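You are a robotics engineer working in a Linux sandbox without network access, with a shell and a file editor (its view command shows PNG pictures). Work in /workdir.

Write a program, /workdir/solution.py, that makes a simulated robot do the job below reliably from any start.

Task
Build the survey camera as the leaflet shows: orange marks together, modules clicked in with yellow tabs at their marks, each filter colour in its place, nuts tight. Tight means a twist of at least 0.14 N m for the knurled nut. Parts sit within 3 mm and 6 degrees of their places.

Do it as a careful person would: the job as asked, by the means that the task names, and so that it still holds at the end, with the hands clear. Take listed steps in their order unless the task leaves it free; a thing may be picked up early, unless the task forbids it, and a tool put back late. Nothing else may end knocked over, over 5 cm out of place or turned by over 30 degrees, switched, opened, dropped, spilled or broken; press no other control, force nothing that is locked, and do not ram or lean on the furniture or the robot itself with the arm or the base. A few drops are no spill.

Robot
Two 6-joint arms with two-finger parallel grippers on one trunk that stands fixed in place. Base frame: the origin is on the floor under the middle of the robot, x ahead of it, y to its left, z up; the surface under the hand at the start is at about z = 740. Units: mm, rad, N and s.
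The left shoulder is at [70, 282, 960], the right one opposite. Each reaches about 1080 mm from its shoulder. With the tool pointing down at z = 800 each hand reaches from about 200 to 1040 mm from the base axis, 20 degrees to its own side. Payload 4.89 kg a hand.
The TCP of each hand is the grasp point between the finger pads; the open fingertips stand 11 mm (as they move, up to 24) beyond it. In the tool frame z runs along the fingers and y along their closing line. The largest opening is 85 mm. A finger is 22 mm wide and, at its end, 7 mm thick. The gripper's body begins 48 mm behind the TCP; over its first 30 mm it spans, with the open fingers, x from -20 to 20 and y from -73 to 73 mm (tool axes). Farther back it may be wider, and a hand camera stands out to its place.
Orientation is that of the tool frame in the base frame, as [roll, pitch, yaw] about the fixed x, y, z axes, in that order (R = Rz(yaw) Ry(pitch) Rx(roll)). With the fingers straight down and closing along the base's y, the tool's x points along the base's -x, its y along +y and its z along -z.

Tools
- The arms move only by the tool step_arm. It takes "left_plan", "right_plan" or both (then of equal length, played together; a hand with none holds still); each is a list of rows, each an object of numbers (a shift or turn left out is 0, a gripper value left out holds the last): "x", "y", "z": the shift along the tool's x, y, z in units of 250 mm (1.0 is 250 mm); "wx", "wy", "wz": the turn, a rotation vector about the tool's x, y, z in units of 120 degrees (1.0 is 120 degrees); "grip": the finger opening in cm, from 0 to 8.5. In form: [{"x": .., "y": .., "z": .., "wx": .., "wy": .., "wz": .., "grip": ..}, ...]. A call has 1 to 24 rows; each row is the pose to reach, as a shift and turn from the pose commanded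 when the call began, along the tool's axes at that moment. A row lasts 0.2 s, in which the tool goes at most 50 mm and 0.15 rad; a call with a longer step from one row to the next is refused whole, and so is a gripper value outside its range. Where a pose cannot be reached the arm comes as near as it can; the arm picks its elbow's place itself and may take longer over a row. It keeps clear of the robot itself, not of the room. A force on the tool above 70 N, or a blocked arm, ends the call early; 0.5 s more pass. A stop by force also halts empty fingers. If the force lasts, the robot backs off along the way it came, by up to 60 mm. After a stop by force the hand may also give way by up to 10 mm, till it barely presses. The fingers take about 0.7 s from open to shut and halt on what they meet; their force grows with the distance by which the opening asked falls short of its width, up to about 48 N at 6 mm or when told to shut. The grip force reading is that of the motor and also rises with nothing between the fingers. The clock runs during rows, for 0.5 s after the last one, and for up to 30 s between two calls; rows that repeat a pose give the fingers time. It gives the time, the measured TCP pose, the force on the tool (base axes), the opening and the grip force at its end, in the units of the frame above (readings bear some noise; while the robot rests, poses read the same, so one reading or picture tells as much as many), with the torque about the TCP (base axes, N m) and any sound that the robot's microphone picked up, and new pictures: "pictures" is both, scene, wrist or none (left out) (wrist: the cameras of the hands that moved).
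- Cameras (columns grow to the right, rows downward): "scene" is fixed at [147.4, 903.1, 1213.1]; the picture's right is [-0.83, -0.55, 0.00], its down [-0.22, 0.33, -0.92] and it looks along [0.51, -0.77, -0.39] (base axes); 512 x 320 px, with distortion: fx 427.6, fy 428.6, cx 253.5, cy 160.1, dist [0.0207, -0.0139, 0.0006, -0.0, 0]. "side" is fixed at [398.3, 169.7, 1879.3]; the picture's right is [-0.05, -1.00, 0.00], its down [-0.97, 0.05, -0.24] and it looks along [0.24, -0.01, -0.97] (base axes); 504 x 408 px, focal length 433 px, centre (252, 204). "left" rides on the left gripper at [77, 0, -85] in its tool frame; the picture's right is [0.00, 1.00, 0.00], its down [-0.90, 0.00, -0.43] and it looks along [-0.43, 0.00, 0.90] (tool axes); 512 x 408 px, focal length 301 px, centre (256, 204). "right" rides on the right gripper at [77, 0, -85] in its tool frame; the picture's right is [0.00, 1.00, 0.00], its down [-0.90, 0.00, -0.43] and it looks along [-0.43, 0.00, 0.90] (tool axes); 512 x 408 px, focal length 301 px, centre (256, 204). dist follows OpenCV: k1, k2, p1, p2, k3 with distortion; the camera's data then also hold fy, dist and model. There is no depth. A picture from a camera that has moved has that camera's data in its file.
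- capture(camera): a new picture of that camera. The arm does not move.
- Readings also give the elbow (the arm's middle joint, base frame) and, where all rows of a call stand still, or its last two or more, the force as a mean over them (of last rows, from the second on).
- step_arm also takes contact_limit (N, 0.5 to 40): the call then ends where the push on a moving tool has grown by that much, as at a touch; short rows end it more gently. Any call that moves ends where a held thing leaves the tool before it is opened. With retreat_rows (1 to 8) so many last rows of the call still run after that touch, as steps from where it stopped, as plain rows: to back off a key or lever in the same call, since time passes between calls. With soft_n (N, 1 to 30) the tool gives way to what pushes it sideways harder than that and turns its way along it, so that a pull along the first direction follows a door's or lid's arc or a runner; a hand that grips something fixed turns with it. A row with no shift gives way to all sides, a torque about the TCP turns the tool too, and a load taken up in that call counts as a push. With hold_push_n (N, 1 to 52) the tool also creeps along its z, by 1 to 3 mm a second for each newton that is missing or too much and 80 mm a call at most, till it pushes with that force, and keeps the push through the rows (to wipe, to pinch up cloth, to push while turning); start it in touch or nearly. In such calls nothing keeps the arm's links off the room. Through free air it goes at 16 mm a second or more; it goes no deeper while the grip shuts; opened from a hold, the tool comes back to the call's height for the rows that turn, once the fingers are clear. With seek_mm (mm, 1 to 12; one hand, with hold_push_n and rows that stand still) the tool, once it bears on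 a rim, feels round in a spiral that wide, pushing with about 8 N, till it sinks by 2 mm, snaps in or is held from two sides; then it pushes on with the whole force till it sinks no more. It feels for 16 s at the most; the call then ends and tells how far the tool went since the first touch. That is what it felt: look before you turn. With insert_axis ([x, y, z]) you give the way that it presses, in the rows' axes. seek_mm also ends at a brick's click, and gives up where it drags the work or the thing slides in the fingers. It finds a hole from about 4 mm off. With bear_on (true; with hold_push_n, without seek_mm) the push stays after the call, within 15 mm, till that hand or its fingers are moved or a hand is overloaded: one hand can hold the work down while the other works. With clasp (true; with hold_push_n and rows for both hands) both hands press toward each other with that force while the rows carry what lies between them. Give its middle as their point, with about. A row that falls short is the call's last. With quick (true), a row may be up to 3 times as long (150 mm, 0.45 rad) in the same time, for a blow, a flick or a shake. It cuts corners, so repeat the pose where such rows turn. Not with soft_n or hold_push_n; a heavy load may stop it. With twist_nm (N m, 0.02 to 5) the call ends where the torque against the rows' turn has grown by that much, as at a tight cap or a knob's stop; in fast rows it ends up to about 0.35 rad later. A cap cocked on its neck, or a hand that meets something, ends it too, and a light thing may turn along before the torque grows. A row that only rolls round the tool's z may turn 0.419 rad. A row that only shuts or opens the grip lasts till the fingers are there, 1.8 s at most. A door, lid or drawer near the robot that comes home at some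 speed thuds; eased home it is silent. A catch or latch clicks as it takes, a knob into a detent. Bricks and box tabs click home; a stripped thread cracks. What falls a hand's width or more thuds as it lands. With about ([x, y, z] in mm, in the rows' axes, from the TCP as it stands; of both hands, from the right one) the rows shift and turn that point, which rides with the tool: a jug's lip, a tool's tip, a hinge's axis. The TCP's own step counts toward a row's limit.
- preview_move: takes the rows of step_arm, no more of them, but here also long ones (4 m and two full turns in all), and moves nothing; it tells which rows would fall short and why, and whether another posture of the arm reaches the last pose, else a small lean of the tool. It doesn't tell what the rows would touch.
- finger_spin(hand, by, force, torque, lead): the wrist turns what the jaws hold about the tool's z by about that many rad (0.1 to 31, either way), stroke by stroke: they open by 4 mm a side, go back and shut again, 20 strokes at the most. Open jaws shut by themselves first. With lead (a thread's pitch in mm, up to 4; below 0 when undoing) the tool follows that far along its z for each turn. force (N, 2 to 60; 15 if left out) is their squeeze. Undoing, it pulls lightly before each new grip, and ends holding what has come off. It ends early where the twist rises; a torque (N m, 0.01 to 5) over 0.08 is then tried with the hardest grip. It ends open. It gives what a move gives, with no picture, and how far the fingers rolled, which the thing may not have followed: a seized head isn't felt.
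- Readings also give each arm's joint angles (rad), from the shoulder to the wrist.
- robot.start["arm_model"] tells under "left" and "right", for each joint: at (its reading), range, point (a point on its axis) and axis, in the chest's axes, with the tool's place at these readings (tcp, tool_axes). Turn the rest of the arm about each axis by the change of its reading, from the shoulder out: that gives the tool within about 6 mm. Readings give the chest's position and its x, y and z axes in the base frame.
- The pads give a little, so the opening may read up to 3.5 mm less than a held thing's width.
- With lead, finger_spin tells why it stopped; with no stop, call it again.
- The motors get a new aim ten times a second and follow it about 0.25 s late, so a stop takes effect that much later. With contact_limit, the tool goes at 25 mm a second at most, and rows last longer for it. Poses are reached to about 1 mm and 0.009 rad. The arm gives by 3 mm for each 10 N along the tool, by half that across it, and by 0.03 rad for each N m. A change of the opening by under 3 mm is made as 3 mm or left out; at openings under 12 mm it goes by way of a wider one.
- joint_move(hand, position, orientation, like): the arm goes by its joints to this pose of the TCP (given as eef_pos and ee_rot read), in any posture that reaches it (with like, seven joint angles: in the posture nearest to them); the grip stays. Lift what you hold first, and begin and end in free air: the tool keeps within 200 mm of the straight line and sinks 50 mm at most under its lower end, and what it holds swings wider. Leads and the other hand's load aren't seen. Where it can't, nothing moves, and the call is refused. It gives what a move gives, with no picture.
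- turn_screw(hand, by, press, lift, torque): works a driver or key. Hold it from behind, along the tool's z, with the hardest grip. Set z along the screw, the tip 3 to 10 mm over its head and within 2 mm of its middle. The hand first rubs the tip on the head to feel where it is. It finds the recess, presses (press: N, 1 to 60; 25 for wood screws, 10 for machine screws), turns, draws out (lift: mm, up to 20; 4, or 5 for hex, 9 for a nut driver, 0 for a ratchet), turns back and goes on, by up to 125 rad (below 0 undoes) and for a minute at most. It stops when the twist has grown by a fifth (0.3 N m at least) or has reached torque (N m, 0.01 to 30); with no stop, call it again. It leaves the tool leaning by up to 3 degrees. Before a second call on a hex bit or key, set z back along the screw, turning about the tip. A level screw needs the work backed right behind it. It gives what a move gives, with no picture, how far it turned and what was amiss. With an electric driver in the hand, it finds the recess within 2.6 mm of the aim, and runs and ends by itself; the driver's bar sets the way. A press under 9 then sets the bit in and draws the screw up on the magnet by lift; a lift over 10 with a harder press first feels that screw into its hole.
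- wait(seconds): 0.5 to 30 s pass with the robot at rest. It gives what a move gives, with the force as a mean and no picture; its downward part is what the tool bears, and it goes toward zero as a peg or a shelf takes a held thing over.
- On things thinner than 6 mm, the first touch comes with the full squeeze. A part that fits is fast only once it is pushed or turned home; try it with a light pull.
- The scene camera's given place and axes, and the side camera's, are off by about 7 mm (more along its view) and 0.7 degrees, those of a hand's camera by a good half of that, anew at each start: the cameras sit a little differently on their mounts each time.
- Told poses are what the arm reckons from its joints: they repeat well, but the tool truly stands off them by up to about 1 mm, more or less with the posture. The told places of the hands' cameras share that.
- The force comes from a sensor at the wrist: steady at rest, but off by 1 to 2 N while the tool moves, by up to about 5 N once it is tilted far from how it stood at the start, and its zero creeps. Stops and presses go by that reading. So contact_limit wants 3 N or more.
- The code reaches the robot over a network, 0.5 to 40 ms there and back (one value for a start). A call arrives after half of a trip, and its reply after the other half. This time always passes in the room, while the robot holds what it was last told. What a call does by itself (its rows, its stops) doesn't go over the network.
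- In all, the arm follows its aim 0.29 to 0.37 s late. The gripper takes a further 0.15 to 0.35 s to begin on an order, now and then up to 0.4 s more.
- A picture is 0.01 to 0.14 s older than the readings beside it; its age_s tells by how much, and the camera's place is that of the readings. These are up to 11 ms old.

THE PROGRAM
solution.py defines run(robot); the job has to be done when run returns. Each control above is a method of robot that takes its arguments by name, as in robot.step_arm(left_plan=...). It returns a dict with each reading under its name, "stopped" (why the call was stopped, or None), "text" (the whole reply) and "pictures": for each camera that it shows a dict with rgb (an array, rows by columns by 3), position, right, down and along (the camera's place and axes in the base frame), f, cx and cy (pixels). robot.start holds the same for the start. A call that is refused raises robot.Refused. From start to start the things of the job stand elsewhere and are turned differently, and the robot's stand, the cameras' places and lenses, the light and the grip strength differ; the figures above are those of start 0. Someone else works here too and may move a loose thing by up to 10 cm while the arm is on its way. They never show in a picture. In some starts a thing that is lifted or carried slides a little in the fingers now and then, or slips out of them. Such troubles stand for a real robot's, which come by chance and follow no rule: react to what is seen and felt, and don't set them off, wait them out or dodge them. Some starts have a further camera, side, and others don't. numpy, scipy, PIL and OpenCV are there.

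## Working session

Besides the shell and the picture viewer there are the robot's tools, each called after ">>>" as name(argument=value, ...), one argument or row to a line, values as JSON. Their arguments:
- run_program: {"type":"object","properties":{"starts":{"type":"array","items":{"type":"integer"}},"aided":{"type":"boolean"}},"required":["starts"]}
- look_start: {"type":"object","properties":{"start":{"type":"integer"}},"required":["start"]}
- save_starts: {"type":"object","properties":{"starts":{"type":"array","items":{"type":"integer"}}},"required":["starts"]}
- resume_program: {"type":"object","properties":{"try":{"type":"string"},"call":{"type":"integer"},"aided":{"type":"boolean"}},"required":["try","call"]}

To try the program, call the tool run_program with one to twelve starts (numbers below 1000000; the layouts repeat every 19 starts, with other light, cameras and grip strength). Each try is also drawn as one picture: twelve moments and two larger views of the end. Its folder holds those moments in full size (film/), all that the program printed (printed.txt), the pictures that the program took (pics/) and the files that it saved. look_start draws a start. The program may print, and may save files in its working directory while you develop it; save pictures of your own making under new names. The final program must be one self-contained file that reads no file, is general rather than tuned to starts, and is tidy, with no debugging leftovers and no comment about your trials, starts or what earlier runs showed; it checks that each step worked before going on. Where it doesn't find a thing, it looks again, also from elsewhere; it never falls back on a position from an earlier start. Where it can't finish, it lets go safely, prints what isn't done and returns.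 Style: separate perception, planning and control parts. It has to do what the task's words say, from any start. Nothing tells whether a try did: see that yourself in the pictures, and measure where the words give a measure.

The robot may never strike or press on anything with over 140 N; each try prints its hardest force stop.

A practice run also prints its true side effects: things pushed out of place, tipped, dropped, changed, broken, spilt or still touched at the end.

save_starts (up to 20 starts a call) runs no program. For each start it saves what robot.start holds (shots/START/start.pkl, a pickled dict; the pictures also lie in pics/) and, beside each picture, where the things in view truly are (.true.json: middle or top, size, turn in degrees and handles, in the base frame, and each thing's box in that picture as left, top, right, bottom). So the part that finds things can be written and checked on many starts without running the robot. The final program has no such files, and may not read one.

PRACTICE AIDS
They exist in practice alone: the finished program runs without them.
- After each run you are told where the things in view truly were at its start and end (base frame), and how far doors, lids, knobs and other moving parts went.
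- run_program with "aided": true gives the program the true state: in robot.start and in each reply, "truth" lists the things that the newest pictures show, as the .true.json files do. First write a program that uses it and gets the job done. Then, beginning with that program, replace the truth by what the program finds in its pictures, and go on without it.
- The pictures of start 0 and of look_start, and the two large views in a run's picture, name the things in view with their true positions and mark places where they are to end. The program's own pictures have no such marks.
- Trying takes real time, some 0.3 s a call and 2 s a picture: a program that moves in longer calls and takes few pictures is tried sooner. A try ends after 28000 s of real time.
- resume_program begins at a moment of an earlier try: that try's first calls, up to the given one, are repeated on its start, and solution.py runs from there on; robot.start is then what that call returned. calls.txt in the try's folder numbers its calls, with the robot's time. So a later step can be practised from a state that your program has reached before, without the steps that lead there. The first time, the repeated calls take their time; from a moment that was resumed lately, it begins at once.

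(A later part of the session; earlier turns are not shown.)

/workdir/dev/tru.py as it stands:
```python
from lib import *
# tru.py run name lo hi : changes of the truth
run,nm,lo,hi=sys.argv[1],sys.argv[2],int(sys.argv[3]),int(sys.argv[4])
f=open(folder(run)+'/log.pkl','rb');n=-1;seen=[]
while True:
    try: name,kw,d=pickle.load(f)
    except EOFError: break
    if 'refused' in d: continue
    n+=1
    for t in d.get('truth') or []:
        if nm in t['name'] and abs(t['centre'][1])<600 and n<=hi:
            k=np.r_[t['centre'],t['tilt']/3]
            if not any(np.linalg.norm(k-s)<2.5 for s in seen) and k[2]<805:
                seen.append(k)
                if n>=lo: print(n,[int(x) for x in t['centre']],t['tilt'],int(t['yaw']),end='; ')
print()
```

```bash
cd /workdir/dev; cat ../src/c_kfind.py; grep -n -A12 "#454 t964" ../runs/017_start53/trace.txt | cut -c1-200; python3 tru.py 17_53 cup 440 520; grep -h -A1 "insert seat z 75[01]" ../runs/01[4-7]*/trace.txt | grep -v "^--" | awk '/insert/{z=$NF} /press/{for(i=1;i<NF;i++) if($i=="z") print int(($(i+1)-z)*2+.5)/2}' | sort -n | uniq -c | tr '\n' ' '
```

```text
# ======================================================================================
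# Perception: finding the parts in a picture
# ======================================================================================

PLAIN_MARK = 0.25    # an orange mark that shows this plainly is beyond doubt
PLAIN_TAB = 0.08


class Grid:
    """Square cells on the bench, as the pixels of a picture from straight above."""

    def __init__(self, low, high, step):
        self.low, self.step = np.asarray(low, float), step
        self.shape = tuple(int(n) + 1 for n in (np.asarray(high) - self.low) / step)

    def place(self, cells):
        return self.low + np.asarray(cells) * self.step

    def cell(self, places):
        cells = np.round((np.asarray(places)[..., :2] - self.low) / self.step).astype(int)
        return tuple(np.moveaxis(np.clip(cells, 0, np.subtract(self.shape, 1)), -1, 0))

    def points(self, z):
        places = self.place(np.moveaxis(np.indices(self.shape), 0, -1))
        return np.dstack([places, np.full(self.shape, z)])

    def pixels(self, view, z):
        """Where the view shows each cell at this level, and whether it does so, steeply enough."""
        points = self.points(z)
        pixels = view.project(points)
        steep = np.linalg.norm(points[..., :2] - view.eye[:2], axis=2) < 1.5 * (view.eye[2] - z)
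        return pixels, view.shows(pixels) & steep


def peaks_of(image, spacing, floor):
    """The cells that top their surroundings, highest first."""
    size = 2 * int(spacing) + 1
    cells = np.argwhere((image == cv2.dilate(image, np.ones((size, size), np.uint8))) & (image > floor))
    taken, peaks = np.zeros(image.shape, np.uint8), []
    for cell in cells[np.argsort(-image[tuple(cells.T)])]:
        if not taken[tuple(cell)]:
            peaks.append(cell)
            cv2.circle(taken, (int(cell[1]), int(cell[0])), size, 1, -1)
    return peaks


def ring(pose, radius, z, count=24):
    return apply(pose, np.c_[circle(0, 0, radius, count)[0], np.full(count, z)])


def ground_round(view, points):
    """The shares of bench and of tray among those of the points that the view shows."""
    points = points[view.shows(view.project(points))]
    return (view.at(points, view.bench).mean(), view.at(points, view.tray).mean()) if len(points) else (0.0, 0.0)


def stood_on_ground(view, pose, points, bench_z):
    """The pose, slid along the line of sight onto the bench or tray that shows at these points
    of the part's frame; None where something else lies round it."""
    bench, tray = ground_round(view, apply(pose, points))
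    if bench + tray < 0.45:
        return None
    z = bench_z + (TRAY_FLOOR if tray > 2.2 * bench else 0.0)
    return shifted(pose, view.ground(view.project(pose[:3, 3]), z) - pose[:3, 3])


def turned_to_mark(view, kind, fit):
    """A chassis, board or cover with its ends told apart by the orange mark."""
    def orange(pose):
        spots = np.array(kind.mark, float)
        here, left, right = (view.at(apply(pose, spots + (x, 0, 0)), view.tones) @ (0.7, -0.7, 0) for x in (0, -13, 13))
        seen = view.shows(view.project(apply(pose, spots)))
        return float(np.max(seen * np.minimum(here - np.maximum(left, right), here - 0.2)))

    poses = [fit.pose, fit.pose @ flat_pose(0, 0, 0, np.pi)]
    marks = [max(orange(pose), 0.0) for pose in poses]
    return Part(kind, poses[int(np.argmax(marks))], fit.score, abs(marks[0] - marks[1]))


def edge_field(view, grid, z):
    """For each cell, the direction of the edge that crosses it, as cosine and sine of twice its angle."""
    pixels, seen = grid.pixels(view, z)
    top = view.sample(pixels, np.log(cv2.GaussianBlur(view.rgb, (0, 0), 0.8) + 20))
    dx, dy = (cv2.Sobel(top, cv2.CV_32F, 1 - k, k) / 8 for k in (1, 0))
    double = np.dstack([np.sum(dx * dx - dy * dy, axis=2), np.sum(2 * dx * dy, axis=2)])
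    double /= np.linalg.norm(double, axis=2, keepdims=True) + 0.05 ** 2
    return cv2.GaussianBlur(double * seen[..., None], (0, 0), 0.8)


def likely_poses(view, kind, grid, z):
    """Where the edges of a long part could lie in the view, best first."""
    rows = kind.edges(np.array([0, 0, 1e4]))
    half = int(kind.radius / grid.step) + 2
    field = edge_field(view, grid, z + kind.face)
    yaws = np.radians(np.arange(0, 180, 4))
    agreement = np.zeros((len(yaws),) + grid.shape, np.float32)
    for yaw, total in zip(yaws, agreement):
        cells = np.round(apply(flat_pose(0, 0, 0, yaw), rows[:, :3])[:, :2] / grid.step).astype(int) + half
        angles = 2 * (np.arctan2(rows[:, 7], rows[:, 6]) + yaw)
        for channel, weights in enumerate(direction(angles) / len(rows)):
            stencil = np.zeros((2 * half + 1,) * 2, np.float32)
            np.add.at(stencil, tuple(cells.T), weights)
            total += cv2.filter2D(field[..., channel], -1, stencil, borderType=cv2.BORDER_CONSTANT)
    return [flat_pose(*grid.place(cell), z, yaws[agreement[:, cell[0], cell[1]].argmax()])
            for cell in peaks_of(agreement.max(axis=0), 3, 0.15)[:5]]


def fit_long_part(view, kind, pose, freedom=SLIDE_TURN, share=0.45):
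    """The chassis, board or cover near this pose, if the view shows that share of it there."""
    fit = fit_pose([view], kind.edges, pose, freedom, (8, 5, 3, 2))
    enough = fit.count > share * len(kind.edges(UP * 1e4))
    return turned_to_mark(view, kind, fit) if enough and fit.score > 0.55 else None


def find_long_part(view, kind, centre, span, bench_z, freedom=SLIDE_TURN):
    """The chassis, the board or the cover, if it lies within span of the centre."""
    grid = Grid(centre - span - kind.radius, centre + span + kind.radius, 2.5)
    surround = hull_of(kind, np.eye(4), 0.0, 17.0)
    poses = [stood_on_ground(view, pose, surround, bench_z)
             for pose in likely_poses(view, kind, grid, bench_z + TRAY_FLOOR / 2)]
    parts = [fit_long_part(view, kind, pose, freedom) for pose in poses if pose is not None]
    return max(filter(None, parts), key=lambda part: part.score, default=None)


def refind_long_part(view, part, bench_z):
    """A chassis, board or cover seen anew, where it was or near by; None if it doesn't show."""
    seen = fit_long_part(view, part.kind, part.pose, share=0.35)
    if seen is None or seen.score < 0.7:
        found = [seen, find_long_part(view, part.kind, part.place, 115, bench_z)]
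        seen = max(filter(None, found), key=lambda other: other.score, default=None)
    if seen is None:
        return None
    if seen.mark < PLAIN_MARK:
        same_way = abs(yaw_between(seen.pose, part.pose)) < np.pi / 2
        seen = replace(seen, pose=seen.pose @ flat_pose(0, 0, 0, 0 if same_way else np.pi),
                       mark=part.mark * (apart(seen.pose, part.pose) < 10))
    if part.kind.guide:
        seen.pose = fit_pose([view], part.kind.guide, seen.pose, reaches=(3, 2, 2)).pose
    return seen


def filter_colour(view, points):
    """The filter colour that shows at all these points, or None."""
    hues = view.at(points, view.tones)
    hue = np.median(hues, axis=0)
    colour = min(FILTER_HUES, key=lambda name: np.linalg.norm(hue[:2] - FILTER_HUES[name]))
    even = np.mean(np.linalg.norm(hues[:, :2] - hue[:2], axis=1) < 0.2 + 0.15 * np.linalg.norm(hue[:2]))
    bright = hue[2] > (0.1 if colour == 'white' else -0.85)
    plain = np.linalg.norm(hue[:2] - FILTER_HUES[colour]) < min(0.35, np.linalg.norm(hue[:2] - BENCH_HUE),
                                                                np.linalg.norm(hue[:2] - TRAY_HUE))
    return colour if even > 0.7 and bright and plain else None


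def yellow_at(view, points):
    tones = view.at(points, view.tones)
    return np.maximum(-tones[:, 1] - 0.3 - 0.5 * np.maximum(tones[:, 0] - 0.3, 0), 0) * (tones[:, 2] > -1.0)


def tab_of(view, pose):
    """The yaw that a module's yellow tab gives it, and how plainly the tab shows. A tab that
    doesn't show is behind the lens."""
    angles = yaw_of(pose) + np.arange(72) * 2 * np.pi / 72
    yellow = np.max([yellow_at(view, ring(pose, radius, 7.6, 72)) for radius in (11.8, 12.8, 13.8)], axis=0)
    yellow = ndimage.gaussian_filter1d(yellow, 2.0, mode='wrap')
    away = pose[:2, 3] - view.eye[:2]
    angle = angles[yellow.argmax()] if yellow.max() > 0.03 else np.arctan2(away[1], away[0])
    return angle - TAB_ANGLE, float(yellow.max())


def darkness(view, points, level=-0.3):
    return np.mean(view.at(points, view.tones)[:, 2] < level)


def fit_small_part(view, kind, pose):
    """The module, cup or nut near this pose, if the view shows one there."""
    per_pixel = np.linalg.norm(view.eye - pose[:3, 3]) / view.focal
    reaches = (max(3.0, 4.5 / per_pixel), max(2.5, 2.5 / per_pixel), 2)
    if kind is MODULE:
        pose = flat_pose(*pose[:3, 3], tab_of(view, pose)[0])
        pose = fit_pose([view], kind.edges, pose, SLIDE, reaches[:2]).pose
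        pose = flat_pose(*pose[:3, 3], tab_of(view, pose)[0])
        fit = fit_pose([view], kind.edges, pose, SLIDE_TURN, reaches[1:])
        part = Part(kind, fit.pose, fit.score, tab_of(view, fit.pose)[1])
        body = ring(fit.pose, 10.3, 6.0)
        looks_right = darkness(view, body) > 0.25 and sum(ground_round(view, body)) < 0.35
    else:
        fit = fit_pose([view], kind.edges, pose, SLIDE, reaches)
        top = np.vstack([ring(fit.pose, 10.3, 24), ring(fit.pose, 13.6, 18.3)])
        part = Part(kind, fit.pose, fit.score, colour=filter_colour(view, top) if kind is CUP else '')
        looks_right = part.colour if kind is CUP else (
            darkness(view, ring(fit.pose, 6.5, 8.0)) > 0.5 and sum(ground_round(view, ring(fit.pose, 14.5, 7.0))) > 0.6)
    whole = view.shows(view.project(ring(fit.pose, kind.radius, kind.face))).mean() > 0.8
    return part if looks_right and whole and fit.score > 0.55 else None


def patches_under(mask, area, step):
    """The connected patches of a mask of cells that are smaller than this area."""
    labels = ndimage.label(mask)[0]
    return mask & (np.bincount(labels.ravel()) * step ** 2 < area)[labels]


def blobs(view, grid, z, known):
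    """The places, at level z, of the small patches that are neither bench, tray nor a known part."""
    ground = (np.maximum(view.bench, view.tray) > 0).astype(np.uint8)
    ground = cv2.morphologyEx(ground, cv2.MORPH_OPEN, np.ones((3, 3), np.uint8))
    for part in known:
        view.paint(ground, hull_of(part.kind, part.pose, part.kind.face))
    pixels, seen = grid.pixels(view, z)
    things = (view.sample(pixels, ground) == 0) | patches_under(view.sample(pixels, view.tray) > 0.5, 1400, grid.step)
    things = (things | patches_under(~things, 200, grid.step)) & seen
    depth = cv2.GaussianBlur(cv2.distanceTransform(things.astype(np.uint8), cv2.DIST_L2, 5), (0, 0), 1.0) * grid.step
    return [np.r_[grid.place(cell), z] for cell in peaks_of(depth, 7 / grid.step, 5.0) if depth[tuple(cell)] < 22]


def hull_of(kind, pose, height=None, margin=0.0):
    """Points round a part's body, up to this height."""
    body = np.array(kind.body)
    rays = direction(np.arange(24) * np.pi / 12).T
    outer = body[np.argmax(body[:, :2] @ rays.T + body[:, 2:3], axis=0)]
    outline = outer[:, :2] + (outer[:, 2:3] + margin) * rays
    return apply(pose, [(x, y, z) for x, y in outline for z in (0, kind.height if height is None else height)])


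def identify(view, pixel, z):
    """The small part that stands at level z and shows round this pixel, or None."""
    best = None
    for shift in ((0, 0), (2.5, 0), (-2.5, 0), (0, 2.5), (0, -2.5)):
        for kind, height in ((CUP, CUP.face), (CUP, CUP.height), (MODULE, MODULE.face), (NUT, NUT.face)):
            place = view.ground(pixel, z + height)[:2] + shift
            part = fit_small_part(view, kind, flat_pose(*place, z))
            if part and (best is None or (part.kind is CUP, part.score) > (best.kind is CUP, best.score)):
                best = part
        if best and best.score > 0.8:
            break
    return best


def find_small_parts(view, centre, span, bench_z, known=()):
    """The modules, cups and nuts that stand within span of the centre."""
    found = []
    for point in blobs(view, Grid(centre - span, centre + span, 1.2), bench_z + 12, known):
        if any(np.linalg.norm(view.project(point) - view.project(apply(part.pose, UP * 12)))
               * np.linalg.norm(view.eye - point) / view.focal < part.kind.radius for part in found):
            continue
        ground = stood_on_ground(view, make_pose(point), ring(np.eye(4), 24, 0), bench_z)
        if ground is None:
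            continue
        part = identify(view, view.project(point), ground[2, 3])
        if part and all(apart(part.pose, other.pose) > 12 for other in found):
            found.append(part)
    return found


def shows_fitted(view, step, chassis):
    """Whether the view shows a step's part in its seat, the right way round."""
    seat = step.seat(chassis)
    if not view.shows(view.project(apply(seat, UP * step.kind.face))):
        return False
    if step.kind is NUT:
        return darkness(view, ring(seat, 6.5, 8.0), -0.1) > 0.6
    if step.kind is MODULE:
        yaw, plainness = tab_of(view, seat)
        board_shows = np.mean(view.at(ring(seat, 7.0, 0.0), view.tones)[:, 1] > 0.3) > 0.3
        return not board_shows and (plainness < PLAIN_TAB or abs(wrap(yaw - yaw_of(seat))) < 0.3)
    part = fit_long_part(view, step.kind, seat) if step.kind.mark else fit_small_part(view, step.kind, seat)
    if part is None or apart(part.pose, seat) > 3.0 or part.colour != step.colour:
        return False
    return step.kind is CUP or part.mark < PLAIN_MARK or abs(yaw_between(part.pose, seat)) < 0.1
115:#454 t964 fit L white filter cup [ 640.53 -206.33  748.3   -45.  ] -> white filter cup at (46, 25) cost 2 tilt 0 w31.5 slants 0 0 gaps 44.5 44.5
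116-#456   sight -> white filter cup [ 641.36 -205.93  748.3     0.  ] d0.9 s0.97 m1.00
117-#462   grip -> gap 31.2
118-#465   sight -> chassis [723.13 -33.39 740.3  -88.68] d0.5 s0.79 m0.63
119-#465 t980 insert seat z 754.3
120-#475   press -> (10.0,) {} z 754.4 F [-1.0, 2.2, 10.6] M [-0.11, 0.29, 0.0] gap 31.2  None
121-#477 t998 confirm 
122-!! Trying again: the white filter cup at (46, 25) does not show in its place.
123-#486 t1010 take_stock (3,)
124-#504-533 hunt green filter cup -> None
125-#533-543 hunt white filter cup -> [1083.05 -331.1   769.25  -77.4   151.19] s0.00 stray True
126-#545   sight -> chassis [722.18 -33.48 740.3  -88.71] d0.3 s0.91 m0.66
127-#545   take_stock -> [('cov', 755, -275), ('nut', 598, -35), ('nut', 612, 50), ('nut', 561, 34), ('red', 612, -466), ('nut', 540, -107), ('yel', 826, 1), ('blu', 673, 150), ('whi*', 1083, -331)]
469 [749, -78, 774] 0 97; 474 [750, -79, 766] 0 96; 476 [751, -82, 769] 14 64; 
      2 1      13 1.5      27 2      38 2.5      26 3      16 3.5       4 4       5 4.5       9 5       4 5.5       2 6       1 7 
```

```bash
cd /workdir; wc -l src/*.py dev/*.py; cat src/a_geometry.py src/b_models.py
```

```text
   112 src/a_geometry.py
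   404 src/b_models.py
   207 src/c_fit.py
   270 src/c_kfind.py
   148 src/c_lstray.py
   256 src/c_scene.py
   393 src/d_plan.py
   141 src/f_control.py
   403 src/g_job.py
    20 dev/an.py
    40 dev/base.py
    24 dev/c1.py
    21 dev/cal.py
     8 dev/calls.py
     8 dev/cc.py
    12 dev/crop.py
    35 dev/dbg.py
    35 dev/drop.py
    10 dev/ed.py
    22 dev/g1.py
    11 dev/g2.py
    37 dev/g3.py
    32 dev/g4.py
    97 dev/geo.py
    20 dev/gz.py
    25 dev/hs.py
    10 dev/ld.py
    38 dev/lib.py
    26 dev/m1.py
    37 dev/m2.py
    14 dev/m3.py
    23 dev/mech.py
     6 dev/mkscenes.py
    15 dev/mont.py
    24 dev/n1.py
    15 dev/nat.py
     7 dev/nutv.py
    31 dev/pal.py
    13 dev/pl.py
    59 dev/proto.py
     5 dev/r1.py
    22 dev/rec.py
    17 dev/rest.py
    49 dev/s1.py
    11 dev/s2.py
     5 dev/sh.py
    22 dev/slides.py
     3 dev/stack.py
    14 dev/stops.py
    13 dev/t1.py
    19 dev/t10.py
     8 dev/t11.py
    30 dev/t12.py
    10 dev/t13.py
    34 dev/t14.py
     7 dev/t15.py
    21 dev/t16.py
    13 dev/t17.py
    25 dev/t2.py
    13 dev/t3.py
    11 dev/t4.py
    23 dev/t5.py
    13 dev/t6.py
    13 dev/t7.py
    10 dev/t8.py
    16 dev/t9.py
    24 dev/tp.py
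    16 dev/tru.py
    24 dev/tune.py
  3600 total
"""Builds the survey camera: board, six modules, six filter cups, cover, four nuts.

Lengths are in mm, angles in rad and forces in N. Poses are 4 x 4 matrices. A part's own frame
has its origin in the middle of its underside and z up; on chassis, board and cover, x runs
along the length and the orange mark lies at negative x and y.
"""
import collections
import contextlib
import functools
import itertools
from dataclasses import dataclass, replace

import cv2
import numpy as np
from scipy import ndimage
from scipy.spatial.distance import cdist
from scipy.spatial.transform import Rotation

# ======================================================================================
# Geometry
# ======================================================================================

UP = np.array([0.0, 0.0, 1.0])


def wrap(angle):
    return (angle + np.pi) % (2 * np.pi) - np.pi


def direction(angle):
    return np.array([np.cos(angle), np.sin(angle)])


def make_pose(position=(0, 0, 0), rotation=None):
    pose = np.eye(4)
    pose[:3, 3] = position
    if rotation is not None:
        pose[:3, :3] = rotation
    return pose


def turn(rotvec):
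    return cv2.Rodrigues(np.array(rotvec, float))[0]


def flat_pose(x, y, z=0.0, yaw=0.0):
    return make_pose((x, y, z), turn(UP * yaw))


def shifted(pose, shift):
    return make_pose(pose[:3, 3] + shift, pose[:3, :3])


def raised(pose, height):
    return shifted(pose, UP * height)


def inverse(pose):
    return make_pose(-pose[:3, :3].T @ pose[:3, 3], pose[:3, :3].T)


def apply(pose, points):
    return np.asarray(points, float) @ pose[:3, :3].T + pose[:3, 3]


def yaw_of(pose):
    return float(np.arctan2(pose[1, 0], pose[0, 0]))


def yaw_between(a, b):
    return wrap(yaw_of(b) - yaw_of(a))


def lean_of(pose):
    """The angle between a part's z and the vertical."""
    return float(np.arccos(np.clip(pose[2, 2], -1, 1)))


def rotvec_between(a, b):
    """The turn from pose a to pose b, in the axes of a."""
    return Rotation.from_matrix(a[:3, :3].T @ b[:3, :3]).as_rotvec()


def apart(a, b):
    """The level distance between two poses."""
    return float(np.linalg.norm(a[:2, 3] - b[:2, 3]))


def tool_pose(position, heading, tilt=0.0):
    """Fingers down, the camera looking toward heading; a tilt swings the tips that way too."""
    return make_pose(position, turn(UP * heading) @ turn((0, -tilt, 0)) @ np.diag([-1.0, 1.0, -1.0]))


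def heading_of(tool):
    return float(np.arctan2(-tool[0, 1], tool[1, 1]))


def slant_of(tool):
    """The angle by which the fingers point otherwise than straight down."""
    return np.pi - lean_of(tool)


def tip_reach(gap):
    """How far the fingertips stand beyond the TCP at this opening."""
    return np.sqrt(57.0 ** 2 - (gap / 2 - 5.5) ** 2) - 32.6


def finger_sections(gap):
    """A finger from its tip to the gripper's body: half width, inner and outer y, and z."""
    inner, tip = gap / 2, tip_reach(gap)
    return [(11, inner, inner + 7.5, tip), (11, inner, inner + 7.5, tip - 18), (11.5, inner, inner + 15, tip - 19),
            (13.5, inner, inner + 18, tip - 37), (19.5, inner, inner + 34, tip - 43), (19.5, 0, 73, -63)]

# ======================================================================================
# The kit: dimensions, the leaflet's plan, and the edges by which each part is recognised
# ======================================================================================

BENCH_Z = 740.0
TRAY_FLOOR = 8.0
TRAY_RIM = 16.0
SOCKETS = [(x, y) for y in (25.0, -25.0) for x in (-46.0, 0.0, 46.0)]
FILTER_ORDER = ['green', 'red', 'white', 'blue', 'yellow', 'purple']  # as SOCKETS
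STUDS = [(-71.0, -41.0), (71.0, 41.0), (-71.0, 41.0), (71.0, -41.0)]
STUD_TOP = 46.0
TAB_ANGLE = np.radians(200)
BOARD_SEAT = 8.0       # heights over the chassis' underside
MODULE_SEAT = 10.0
CUP_SEAT = 14.0
COVER_SEAT = 12.0
NUT_SEAT = 37.0
THREAD_PITCH = 0.8
THREAD_TURN = 37.5     # from the thread's start down to the cover

# Hues, as the logarithms of red over green and of blue over green.
BENCH_HUE = (-0.30, 0.20)
TRAY_HUE = (0.62, -0.08)
FILTER_HUES = {'green': (-0.66, -0.47), 'red': (0.92, -0.05), 'white': (0.0, 0.0),
               'blue': (-0.37, 0.54), 'yellow': (0.19, -1.15), 'purple': (0.35, 0.58)}
# Every paint in the scene: its hue, its brightness and how far that varies, and the share of it
# that mirrors its surroundings.
PAINTS = {'bench': (BENCH_HUE, -0.05, 0.25, 0.0), 'tray': (TRAY_HUE, 0.25, 0.3, 0.05),
          'tray rim': ((0.7, -0.05), -0.05, 0.45, 0.2),
          'dark': ((-0.04, 0.07), -1.0, 0.45, 0.45), 'board': ((-0.22, 0.42), -0.3, 0.25, 0.2),
          'shaded white': ((-0.05, 0.05), -0.15, 0.4, 0.55),
          **{name: (hue, 0.45 if name == 'white' else -0.3, 0.3, 0.15) for name, hue in FILTER_HUES.items()}}

# How the colour changes on crossing an edge outward, as weights of red, green and blue.
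ANY = (0.0, 0.0, 0.0)
BRIGHTER = (0.58, 0.58, 0.58)
DARKER = (-0.58, -0.58, -0.58)
BLUER = (0.0, 0.3, 0.95)
REDDER = (0.97, 0.2, 0.0)
LESS_RED = (-0.55, 0.35, 0.75)
LESS_WHITE = (0.0, -0.7, -0.7)
LESS_YELLOW = (-0.3, -0.8, 0.5)


def circle(x, y, radius, count=24, hole=False):
    """An outline: level points with their outward normals."""
    normals = direction(np.arange(count) * 2 * np.pi / count).T
    return np.array([x, y]) + radius * normals, -normals if hole else normals


def rectangle(length, width, corner=0.0, spacing=6.0, corner_count=0, x=0.0, hole=False):
    points, normals = [], []
    for side in range(4):
        out, half = (length / 2, width / 2) if side % 2 == 0 else (width / 2, length / 2)
        count = max(1, round(2 * (half - corner) / spacing))
        along = ((np.arange(count) + 0.5) / count * 2 - 1) * (half - corner)
        arc = direction((np.arange(corner_count) + 0.5) / max(corner_count, 1) * np.pi / 2).T
        spin = turn(UP * side * np.pi / 2)[:2, :2].T
        points += [np.c_[np.full(count, out), along] @ spin,
                   ([out - corner, half - corner] + corner * arc) @ spin]
        normals += [np.tile([1.0, 0.0], (count, 1)) @ spin, arc @ spin]
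    return np.vstack(points) + [x, 0], np.vstack(normals) * (-1 if hole else 1)


def rim(outline, low, high, eye, colour, only=None):
    """Edge samples (point, tangent, normal, colour) of an upright wall seen from eye: its foot
    where it faces the eye, else its top. only keeps the 'near' or the 'far' ones."""
    points, normals = outline
    near = np.sum((eye[:2] - points) * normals, axis=1) > 0
    zero = np.zeros(len(points))
    rows = np.c_[points, np.where(near, low, high), -normals[:, 1], normals[:, 0], zero,
                 normals, zero, np.tile(colour, (len(points), 1))]
    return rows if only is None else rows[near == (only == 'near')]


def flanks(x, y, radius, low, high, eye, colour, count=5):
    """Edge samples of the two straight sides of an upright cylinder."""
    offset = eye[:2] - (x, y)
    distance = np.linalg.norm(offset)
    if distance < 0.2 * abs(eye[2]) + radius:
        return np.empty((0, 12))
    bearing, spread = np.arctan2(offset[1], offset[0]), np.arccos(radius / distance)
    normals = direction(bearing + np.array([-spread, spread])).T
    return np.array([[*((x, y) + radius * n), z, *UP, *n, 0, *colour]
                     for n in normals for z in np.linspace(low, high, count)])


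def clear_of(rows, cylinders, eye, either_side=False):
    """The samples that no upright cylinder (x, y, radius, low, high) hides or, with
    either_side, stands behind."""
    if len(cylinders) == 0 or len(rows) == 0:
        return rows
    cylinders = np.asarray(cylinders, float)
    ray = eye - rows[:, :3]
    slope = (ray[:, :2] / ray[:, 2:])[:, None]
    offset = rows[:, None, :2] - cylinders[:, :2]
    low, high = cylinders[:, 3] - rows[:, 2:3], cylinders[:, 4] - rows[:, 2:3]
    if not either_side:
        low = np.maximum(low, 0.0)
    rise = -np.sum(offset * slope, axis=2) / (np.sum(slope ** 2, axis=2) + 1e-9)
    rise = np.minimum(np.maximum(rise, low), high)
    hit = (np.linalg.norm(offset + rise[..., None] * slope, axis=2) < cylinders[:, 2]) & (high > low)
    return rows[~hit.any(axis=1)]


POSTS = [(x, y, r, 0, top) for x, y in STUDS for r, top in ((5.0, 35.0), (3.2, STUD_TOP + 0.5))]
CONNECTOR = [(x, 0, 5.0, 2, 13.4) for x in np.linspace(-20, 20, 9)]
HANDLE = [(x, 0, 9.0, 25, 37.5) for x in np.linspace(-19, 19, 7)]
LENS_BLOCK = [(0, y, 7.3, 8, 20) for y in (-4, 0, 4)]


def chassis_rim_edges(eye):
    rows = [rim(rectangle(166, 106, 10, 5, 3), 11.7, 11.7, eye, DARKER),
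            rim(rectangle(160.2, 100.2, 15, 6, hole=True), 11.7, 11.7, eye, DARKER, 'near')]
    return np.vstack([clear_of(np.vstack(rows), POSTS, eye)]
                     + [flanks(x, y, 4.5, 14, 30, eye, ANY) for x, y in STUDS])


def chassis_edges(eye):
    ribs = [rim(rectangle(4.2, 79.5, spacing=8, x=x), 6.8, 6.8, eye, DARKER, 'near') for x in (-52, 0, 52)]
    return np.vstack([chassis_rim_edges(eye), clear_of(np.vstack(ribs), POSTS, eye)])


def board_edges(eye):
    rows = [rim(rectangle(128, 86, 4, 5), 0.3, 2, eye, REDDER)]
    for x, y in SOCKETS:
        rows += [rim(circle(x, y, 16.0), 2, 5.7, eye, BLUER),
                 rim(circle(x, y, 13.3, hole=True), 2, 5.7, eye, BLUER)]
    return np.vstack([clear_of(np.vstack(rows), CONNECTOR, eye),
                      rim(rectangle(47.8, 7.9, spacing=3), 13.5, 13.5, eye, DARKER)])


def module_edges(eye):
    tab = apply(flat_pose(0, 0, 0, TAB_ANGLE), (13.0, 0, 0))
    base = rim(circle(0, 0, 12.6, 36), 0.3, 7.7, eye, BRIGHTER)
    block = rim(rectangle(13.1, 20.8, 6.5, 2.5, 4), 19.4, 19.4, eye, ANY, 'far')
    points, normals = rectangle(2.0, 6.4, spacing=1.6, x=12.8)
    spin = turn(UP * TAB_ANGLE)[:2, :2].T
    marker = rim((points @ spin, normals @ spin), 5.9, 8.3, eye, LESS_YELLOW)
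    return np.vstack([clear_of(base, LENS_BLOCK + [(tab[0], tab[1], 3.4, 5, 8.5)], eye, True),
                      clear_of(block, [(0, 0, 13.2, 0, 8.2)], eye, True),
                      clear_of(marker, LENS_BLOCK + [(0, 0, 11.5, 0, 8)], eye)])


def cup_edges(eye):
    body = np.vstack([rim(circle(0, 0, 15.8, 32), 0.3, 18.3, eye, ANY),
                      rim(circle(0, 0, 15.8, 32), 18.3, 18.3, eye, DARKER, 'near')])
    return np.vstack([clear_of(body, [(0, 0, 12.8, 19, 24)], eye),
                      rim(circle(0, 0, 8.35), 24.5, 24.5, eye, BRIGHTER),
                      flanks(0, 0, 15.7, 4, 15, eye, ANY, 3)])


def cover_edges(eye):
    rows = [rim(rectangle(166.2, 106.2, 10.2, 6, 2), 25, 25, eye, LESS_WHITE)]
    rows += [rim(circle(x, y, 13.0, hole=True), 25, 25, eye, LESS_WHITE) for x, y in SOCKETS]
    rows += [rim(circle(x, y, 2.8, 8, hole=True), 25, 25, eye, LESS_WHITE) for x, y in STUDS]
    return clear_of(np.vstack(rows), HANDLE, eye)


def nut_edges(eye):
    return np.vstack([rim(circle(0, 0, 8.7, 28), 3.4, 10.9, eye, BRIGHTER),
                      rim(circle(0, 0, 2.75, 8), 11.7, 11.7, eye, BRIGHTER)])


def wall_edges(length):
    """The outer face of a tray's wall, which runs along y and looks toward x."""
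    along = np.arange(12 - length / 2, length / 2 - 12, 8.0)
    outline = np.c_[0 * along, along], np.tile([1.0, 0.0], (len(along), 1))
    return lambda eye: rim(outline, 0, TRAY_RIM, eye, LESS_RED)


def lifted(edges, height):
    """The edges of a part that lies this much above the frame's origin."""
    return lambda eye: edges(eye - UP * height) + height * np.eye(12)[2]


def block(length, width, corner, low, high, paint, x=0.0, y=0.0):
    """An upright solid with round corners or, with no paint, a hollow in the blocks before it."""
    return length, width, corner, low, high, paint, x, y


def pegs(places, radius, low, high, paint):
    return [block(2 * radius, 2 * radius, radius, low, high, paint, x, y) for x, y in places]


MIDDLE = [(0, 0)]
TAB = [13 * direction(TAB_ANGLE + angle) for angle in (-0.15, 0, 0.15)]
BLOCKS = {
    'chassis': [block(166, 106, 10, 0, 12, 'white'), block(160, 100, 7, 4, 12, None)]
    + pegs(STUDS, 4.5, 4, 34, 'shaded white') + pegs(STUDS, 2.5, 34, STUD_TOP, 'white'),
    'board': [block(128, 86, 4, 0, 2, 'board'), block(48, 8, 0, 2, 13.5, 'white')]
    + pegs(SOCKETS, 16, 2, 6, 'dark') + pegs(SOCKETS, 13.3, 2, 6, None),
    'cover': [block(166, 106, 10, 0, 25, 'white'), block(50, 14.5, 2, 25, 37, 'white')]
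    + pegs(SOCKETS, 13, 0, 25, None),
    'module': pegs(MIDDLE, 12.6, 0, 8, 'dark') + pegs(TAB, 1.5, 5, 8, 'yellow')
    + [block(13.1, 20.8, 6.5, 8, 20, 'dark'), block(12, 6, 0, 0, 1, 'yellow')],
    'filter cup': pegs(MIDDLE, 15.8, 0, 18, 'own') + pegs(MIDDLE, 13.5, 0, 17, None)
    + pegs(MIDDLE, 12.8, 18, 24, 'own') + pegs(MIDDLE, 8.4, 17, 24, 'dark'),
    'nut': pegs(MIDDLE, 7.5, 0, 12, 'dark') + pegs(MIDDLE, 8.7, 2, 11, 'dark'),
}


def sphere_points(count):
    """Directions spread evenly all round."""
    z = np.linspace(-1, 1, 2 * count + 1)[1::2]
    return np.c_[direction(2.39996 * np.arange(count)).T * np.sqrt(1 - z ** 2)[:, None], z]


SIGHT_LINES = sphere_points(400)
SKIN_SAMPLES = 2000


@dataclass
class Skin:
    """A part's surface as faces of 1 mm cubes, in no order. A normal's length is the true area
    of its face. exposed tells, for each of the SIGHT_LINES, which of the first faces show."""
    points: np.ndarray
    normals: np.ndarray
    paints: np.ndarray
    exposed: np.ndarray


@functools.lru_cache(maxsize=None)
def skin_of(name, colour):
    low, shape = np.array([-87, -57, -4]) + 0.5, (174, 114, 54)
    x, y, z = np.meshgrid(*map(np.add, map(np.arange, shape), low), indexing='ij', sparse=True)
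    solid, numbers = np.full(shape, -1), {paint: number for number, paint in enumerate(PAINTS)}
    for length, width, corner, foot, top, paint, mid_x, mid_y in BLOCKS[name]:
        beyond = np.hypot(np.maximum(abs(x - mid_x) - length / 2 + corner, 0),
                          np.maximum(abs(y - mid_y) - width / 2 + corner, 0))
        solid[(beyond <= corner) & (z > foot) & (z < top)] = numbers.get(colour if paint == 'own' else paint, -1)
    faces = np.vstack([np.c_[cells, np.tile(step, (len(cells), 1))] for step in np.r_[np.eye(3, dtype=int), -np.eye(3, dtype=int)]
                       for cells in [np.argwhere((solid >= 0) & (np.roll(solid, -step, (0, 1, 2)) < 0))]])
    cells, steps = np.hsplit(np.random.default_rng(0).permutation(faces), 2)
    paints, middles = solid[tuple(cells.T)], cells + steps / 2
    paints[(paints == numbers['white']) & (steps[:, 2] == 0)] = numbers['shaded white']
    slopes = np.gradient(ndimage.gaussian_filter(np.float32(solid < 0), 1.0))
    normals = np.column_stack([ndimage.map_coordinates(slope, middles.T, order=1) for slope in slopes]) + 0.01 * steps
    exposed = np.ones((len(SIGHT_LINES), min(len(cells), SKIN_SAMPLES)), bool)
    for distance in (3, 5, 7, 10, 14, 19, 25):
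        ahead = np.round((cells + 1.5 * steps)[:SKIN_SAMPLES] + distance * SIGHT_LINES[:, None]).astype(int)
        exposed &= solid[tuple(np.moveaxis(np.clip(ahead, 0, np.subtract(shape, 1)), -1, 0))] < 0
    return Skin(low + middles, normals / np.abs(normals).sum(axis=1, keepdims=True), paints, exposed)


def discs(points, radius, top):
    return [(x, y, radius, top) for x, y in points]


def slab(length, width, top, radius=8.0):
    """Discs that fill a rectangle."""
    xs, ys = (np.linspace(radius - size / 2, size / 2 - radius, int(size / radius)) for size in (length, width))
    return discs(itertools.product(xs, ys), radius, top)


@dataclass(frozen=True)
class Grip:
    """Where the fingers take a part: x, y and the height of their tips in its frame, the width
    there, and the tool's heading in that frame (None where the part is round). drawback counts
    against the grip. A makeshift one serves only to fetch the part out of a tight place, for
    which the fingers may stand aside of its middle. One whose tips go beyond its point is for
    a fallen part, and takes it from any side."""
    x: float
    y: float
    tips: float
    width: float
    heading: float = None
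    drawback: float = 0.0
    makeshift: bool = False
    aside: float = 0.0
    beyond: float = 0.0


@dataclass(frozen=True, eq=False)
class Kind:
    """A kind of part. face is the height of most of its edges; body, what it takes up, as discs
    (x, y, radius, top); mark, the places of its orange mark; entry, the height over its seat at
    which it begins to mate; guide, the edges by which the next part is aimed at it."""
    name: str
    edges: object
    height: float
    face: float
    body: list
    grips: list
    entry: float = 0.0
    mark: list = None
    guide: object = None

    @property
    def round(self):
        return len(self.body) == 1 and self.grips[0].heading is None

    @property
    def radius(self):
        return max(np.hypot(x, y) + radius for x, y, radius, _ in self.body)


END_WALLS = [Grip(x, y, 6.5, 3.0, np.pi / 2) for x in (-81.5, 81.5) for y in (-12, 12)]
SIDE_WALLS = [Grip(x, y, 6.5, 3.0, 0.0) for x in (-26, 26) for y in (-51.5, 51.5)]
CHASSIS = Kind('chassis', chassis_edges, STUD_TOP, 11.7,
               slab(166, 106, 12) + discs(STUDS, 4.5, 34) + discs(STUDS, 2.5, STUD_TOP),
               END_WALLS + SIDE_WALLS, mark=[(-23, -46, 4), (-23, -48, 4), (-23, -53, 7), (-23, -51.5, 12)])
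BOARD = Kind('board', board_edges, 13.5, 3.0, slab(128, 86, 5.7) + discs([c[:2] for c in CONNECTOR], 4, 13.5),
             [Grip(0, 0, 7.0, 8.0, 0.0), Grip(0, 0, 7.0, 48.0, np.pi / 2, 20)], 10.0, [(-23, -39, 2), (-23, -40, 2)])
COVER = Kind('cover', cover_edges, 37.0, 25.0, slab(166, 106, 25) + discs([c[:2] for c in HANDLE], 7, 37),
             [Grip(0, 0, 27.5, 14.5, 0.0), Grip(0, 0, 27.5, 50.0, np.pi / 2, 20)], 13.0, [(-23, -46, 25), (-23, -48, 25)])
MODULE = Kind('module', module_edges, 20.0, 9.0, [(0, 0, 13.0, 20)],
              [Grip(0, 0, 9.5, 14.0, np.pi / 2), Grip(0, 0, 4.0, 25.5, None, 30, True, beyond=4.0)]
              + [Grip(0, 0, 2.0, 25.5, None, 10, True, x) for x in (-4, 4)], 4.0)
CUP = Kind('filter cup', cup_edges, 24.0, 12.0, [(0, 0, 16.0, 24)],
           [Grip(0, 0, 10.0, 31.5), Grip(0, 0, 19.0, 25.0, None, 30, True),
            Grip(0, 0, 11.0, 31.5, None, 30, True, beyond=5.0)], 5.0)
NUT = Kind('nut', nut_edges, 12.0, 7.0, [(0, 0, 8.8, 12)],
           [Grip(0, 0, 3.0, 17.2), Grip(0, 0, 9.1, 17.2, None, 90, True), Grip(0, 0, 7.0, 17.2, None, 30, True, beyond=3.0)]
           + [Grip(0, 0, 3.0, 17.2, None, 10, True, x) for x in (-5, 5)], 9.0)


@dataclass(eq=False)
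class Part:
    """A part as it was seen. score tells how well its edges fitted, and mark how plainly the
    mark showed that tells its way round. A stray one lies where, or as, it can't be fitted from."""
    kind: Kind
    pose: np.ndarray
    score: float = 1.0
    mark: float = 1.0
    colour: str = ''
    stray: bool = False

    @property
    def name(self):
        return f'{self.colour} {self.kind.name}'.strip()

    @property
    def place(self):
        return self.pose[:2, 3]

    @property
    def skin(self):
        return skin_of(self.kind.name, self.colour)

    def discs(self):
        """What the part takes up in the room, as discs (x, y, radius, top)."""
        if self.stray:
            points = apply(self.pose, self.skin.points[:600])
            return np.c_[points[:, :2], np.full(len(points), 2.0), points[:, 2]]
        body = np.array(self.kind.body, float)
        tops = apply(self.pose, body[:, [0, 1, 3]])
        return np.c_[tops[:, :2], body[:, 2], tops[:, 2]]

    def overlaps(self, other):
        """Whether the two parts take up the same ground."""
        mine, theirs = self.discs(), other.discs()
        return bool(np.any(cdist(mine[:, :2], theirs[:, :2]) < mine[:, 2:3] + theirs[:, 2] - 4))


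@dataclass(frozen=True)
class Step:
    """One part of the leaflet, with its seat in the frame of the chassis."""
    kind: Kind
    x: float
    y: float
    z: float
    colour: str = ''

    @property
    def name(self):
        return f'{self.colour} {self.kind.name} at ({self.x:.0f}, {self.y:.0f})'.strip()

    def seat(self, chassis):
        return chassis @ flat_pose(self.x, self.y, self.z)


LEAFLET = ([Step(BOARD, 0, 0, BOARD_SEAT)]
           + [Step(MODULE, x, y, MODULE_SEAT) for x, y in SOCKETS]
           + [Step(CUP, x, y, CUP_SEAT, colour) for (x, y), colour in zip(SOCKETS, FILTER_ORDER)]
           + [Step(COVER, 0, 0, COVER_SEAT)]
           + [Step(NUT, x, y, NUT_SEAT) for x, y in STUDS])


def assembly_kind(done):
    """The chassis as it looks, and as it can be gripped, with these steps done."""
    body = CHASSIS.body + [(step.x + x, step.y + y, radius, step.z + top)
                           for step in done for x, y, radius, top in step.kind.body]
    fitted = [(step.x, step.y, step.kind.radius + 0.5, 0, step.z + step.kind.height)
              for step in done if step.kind.mark is None]
    kinds = {step.kind for step in done}
    if COVER in kinds:
        return replace(CHASSIS, body=body, face=COVER_SEAT + COVER.face,
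                       edges=lambda eye: clear_of(lifted(cover_edges, COVER_SEAT)(eye), fitted, eye),
                       grips=[replace(grip, tips=grip.tips + COVER_SEAT) for grip in COVER.grips],
                       mark=[(x, y, z + COVER_SEAT) for x, y, z in COVER.mark])
    if BOARD not in kinds:
        return CHASSIS

    def frame(eye):
        return clear_of(chassis_rim_edges(eye), fitted, eye)

    def board(eye):
        return clear_of(lifted(board_edges, BOARD_SEAT)(eye), POSTS + fitted, eye)

    filled = sum(step.kind is CUP for step in done) == len(SOCKETS)
    return replace(CHASSIS, body=body, grips=END_WALLS, edges=lambda eye: np.vstack([frame(eye), board(eye)]),
                   guide=frame if filled else board, mark=CHASSIS.mark + [(x, y, z + BOARD_SEAT) for x, y, z in BOARD.mark])
```

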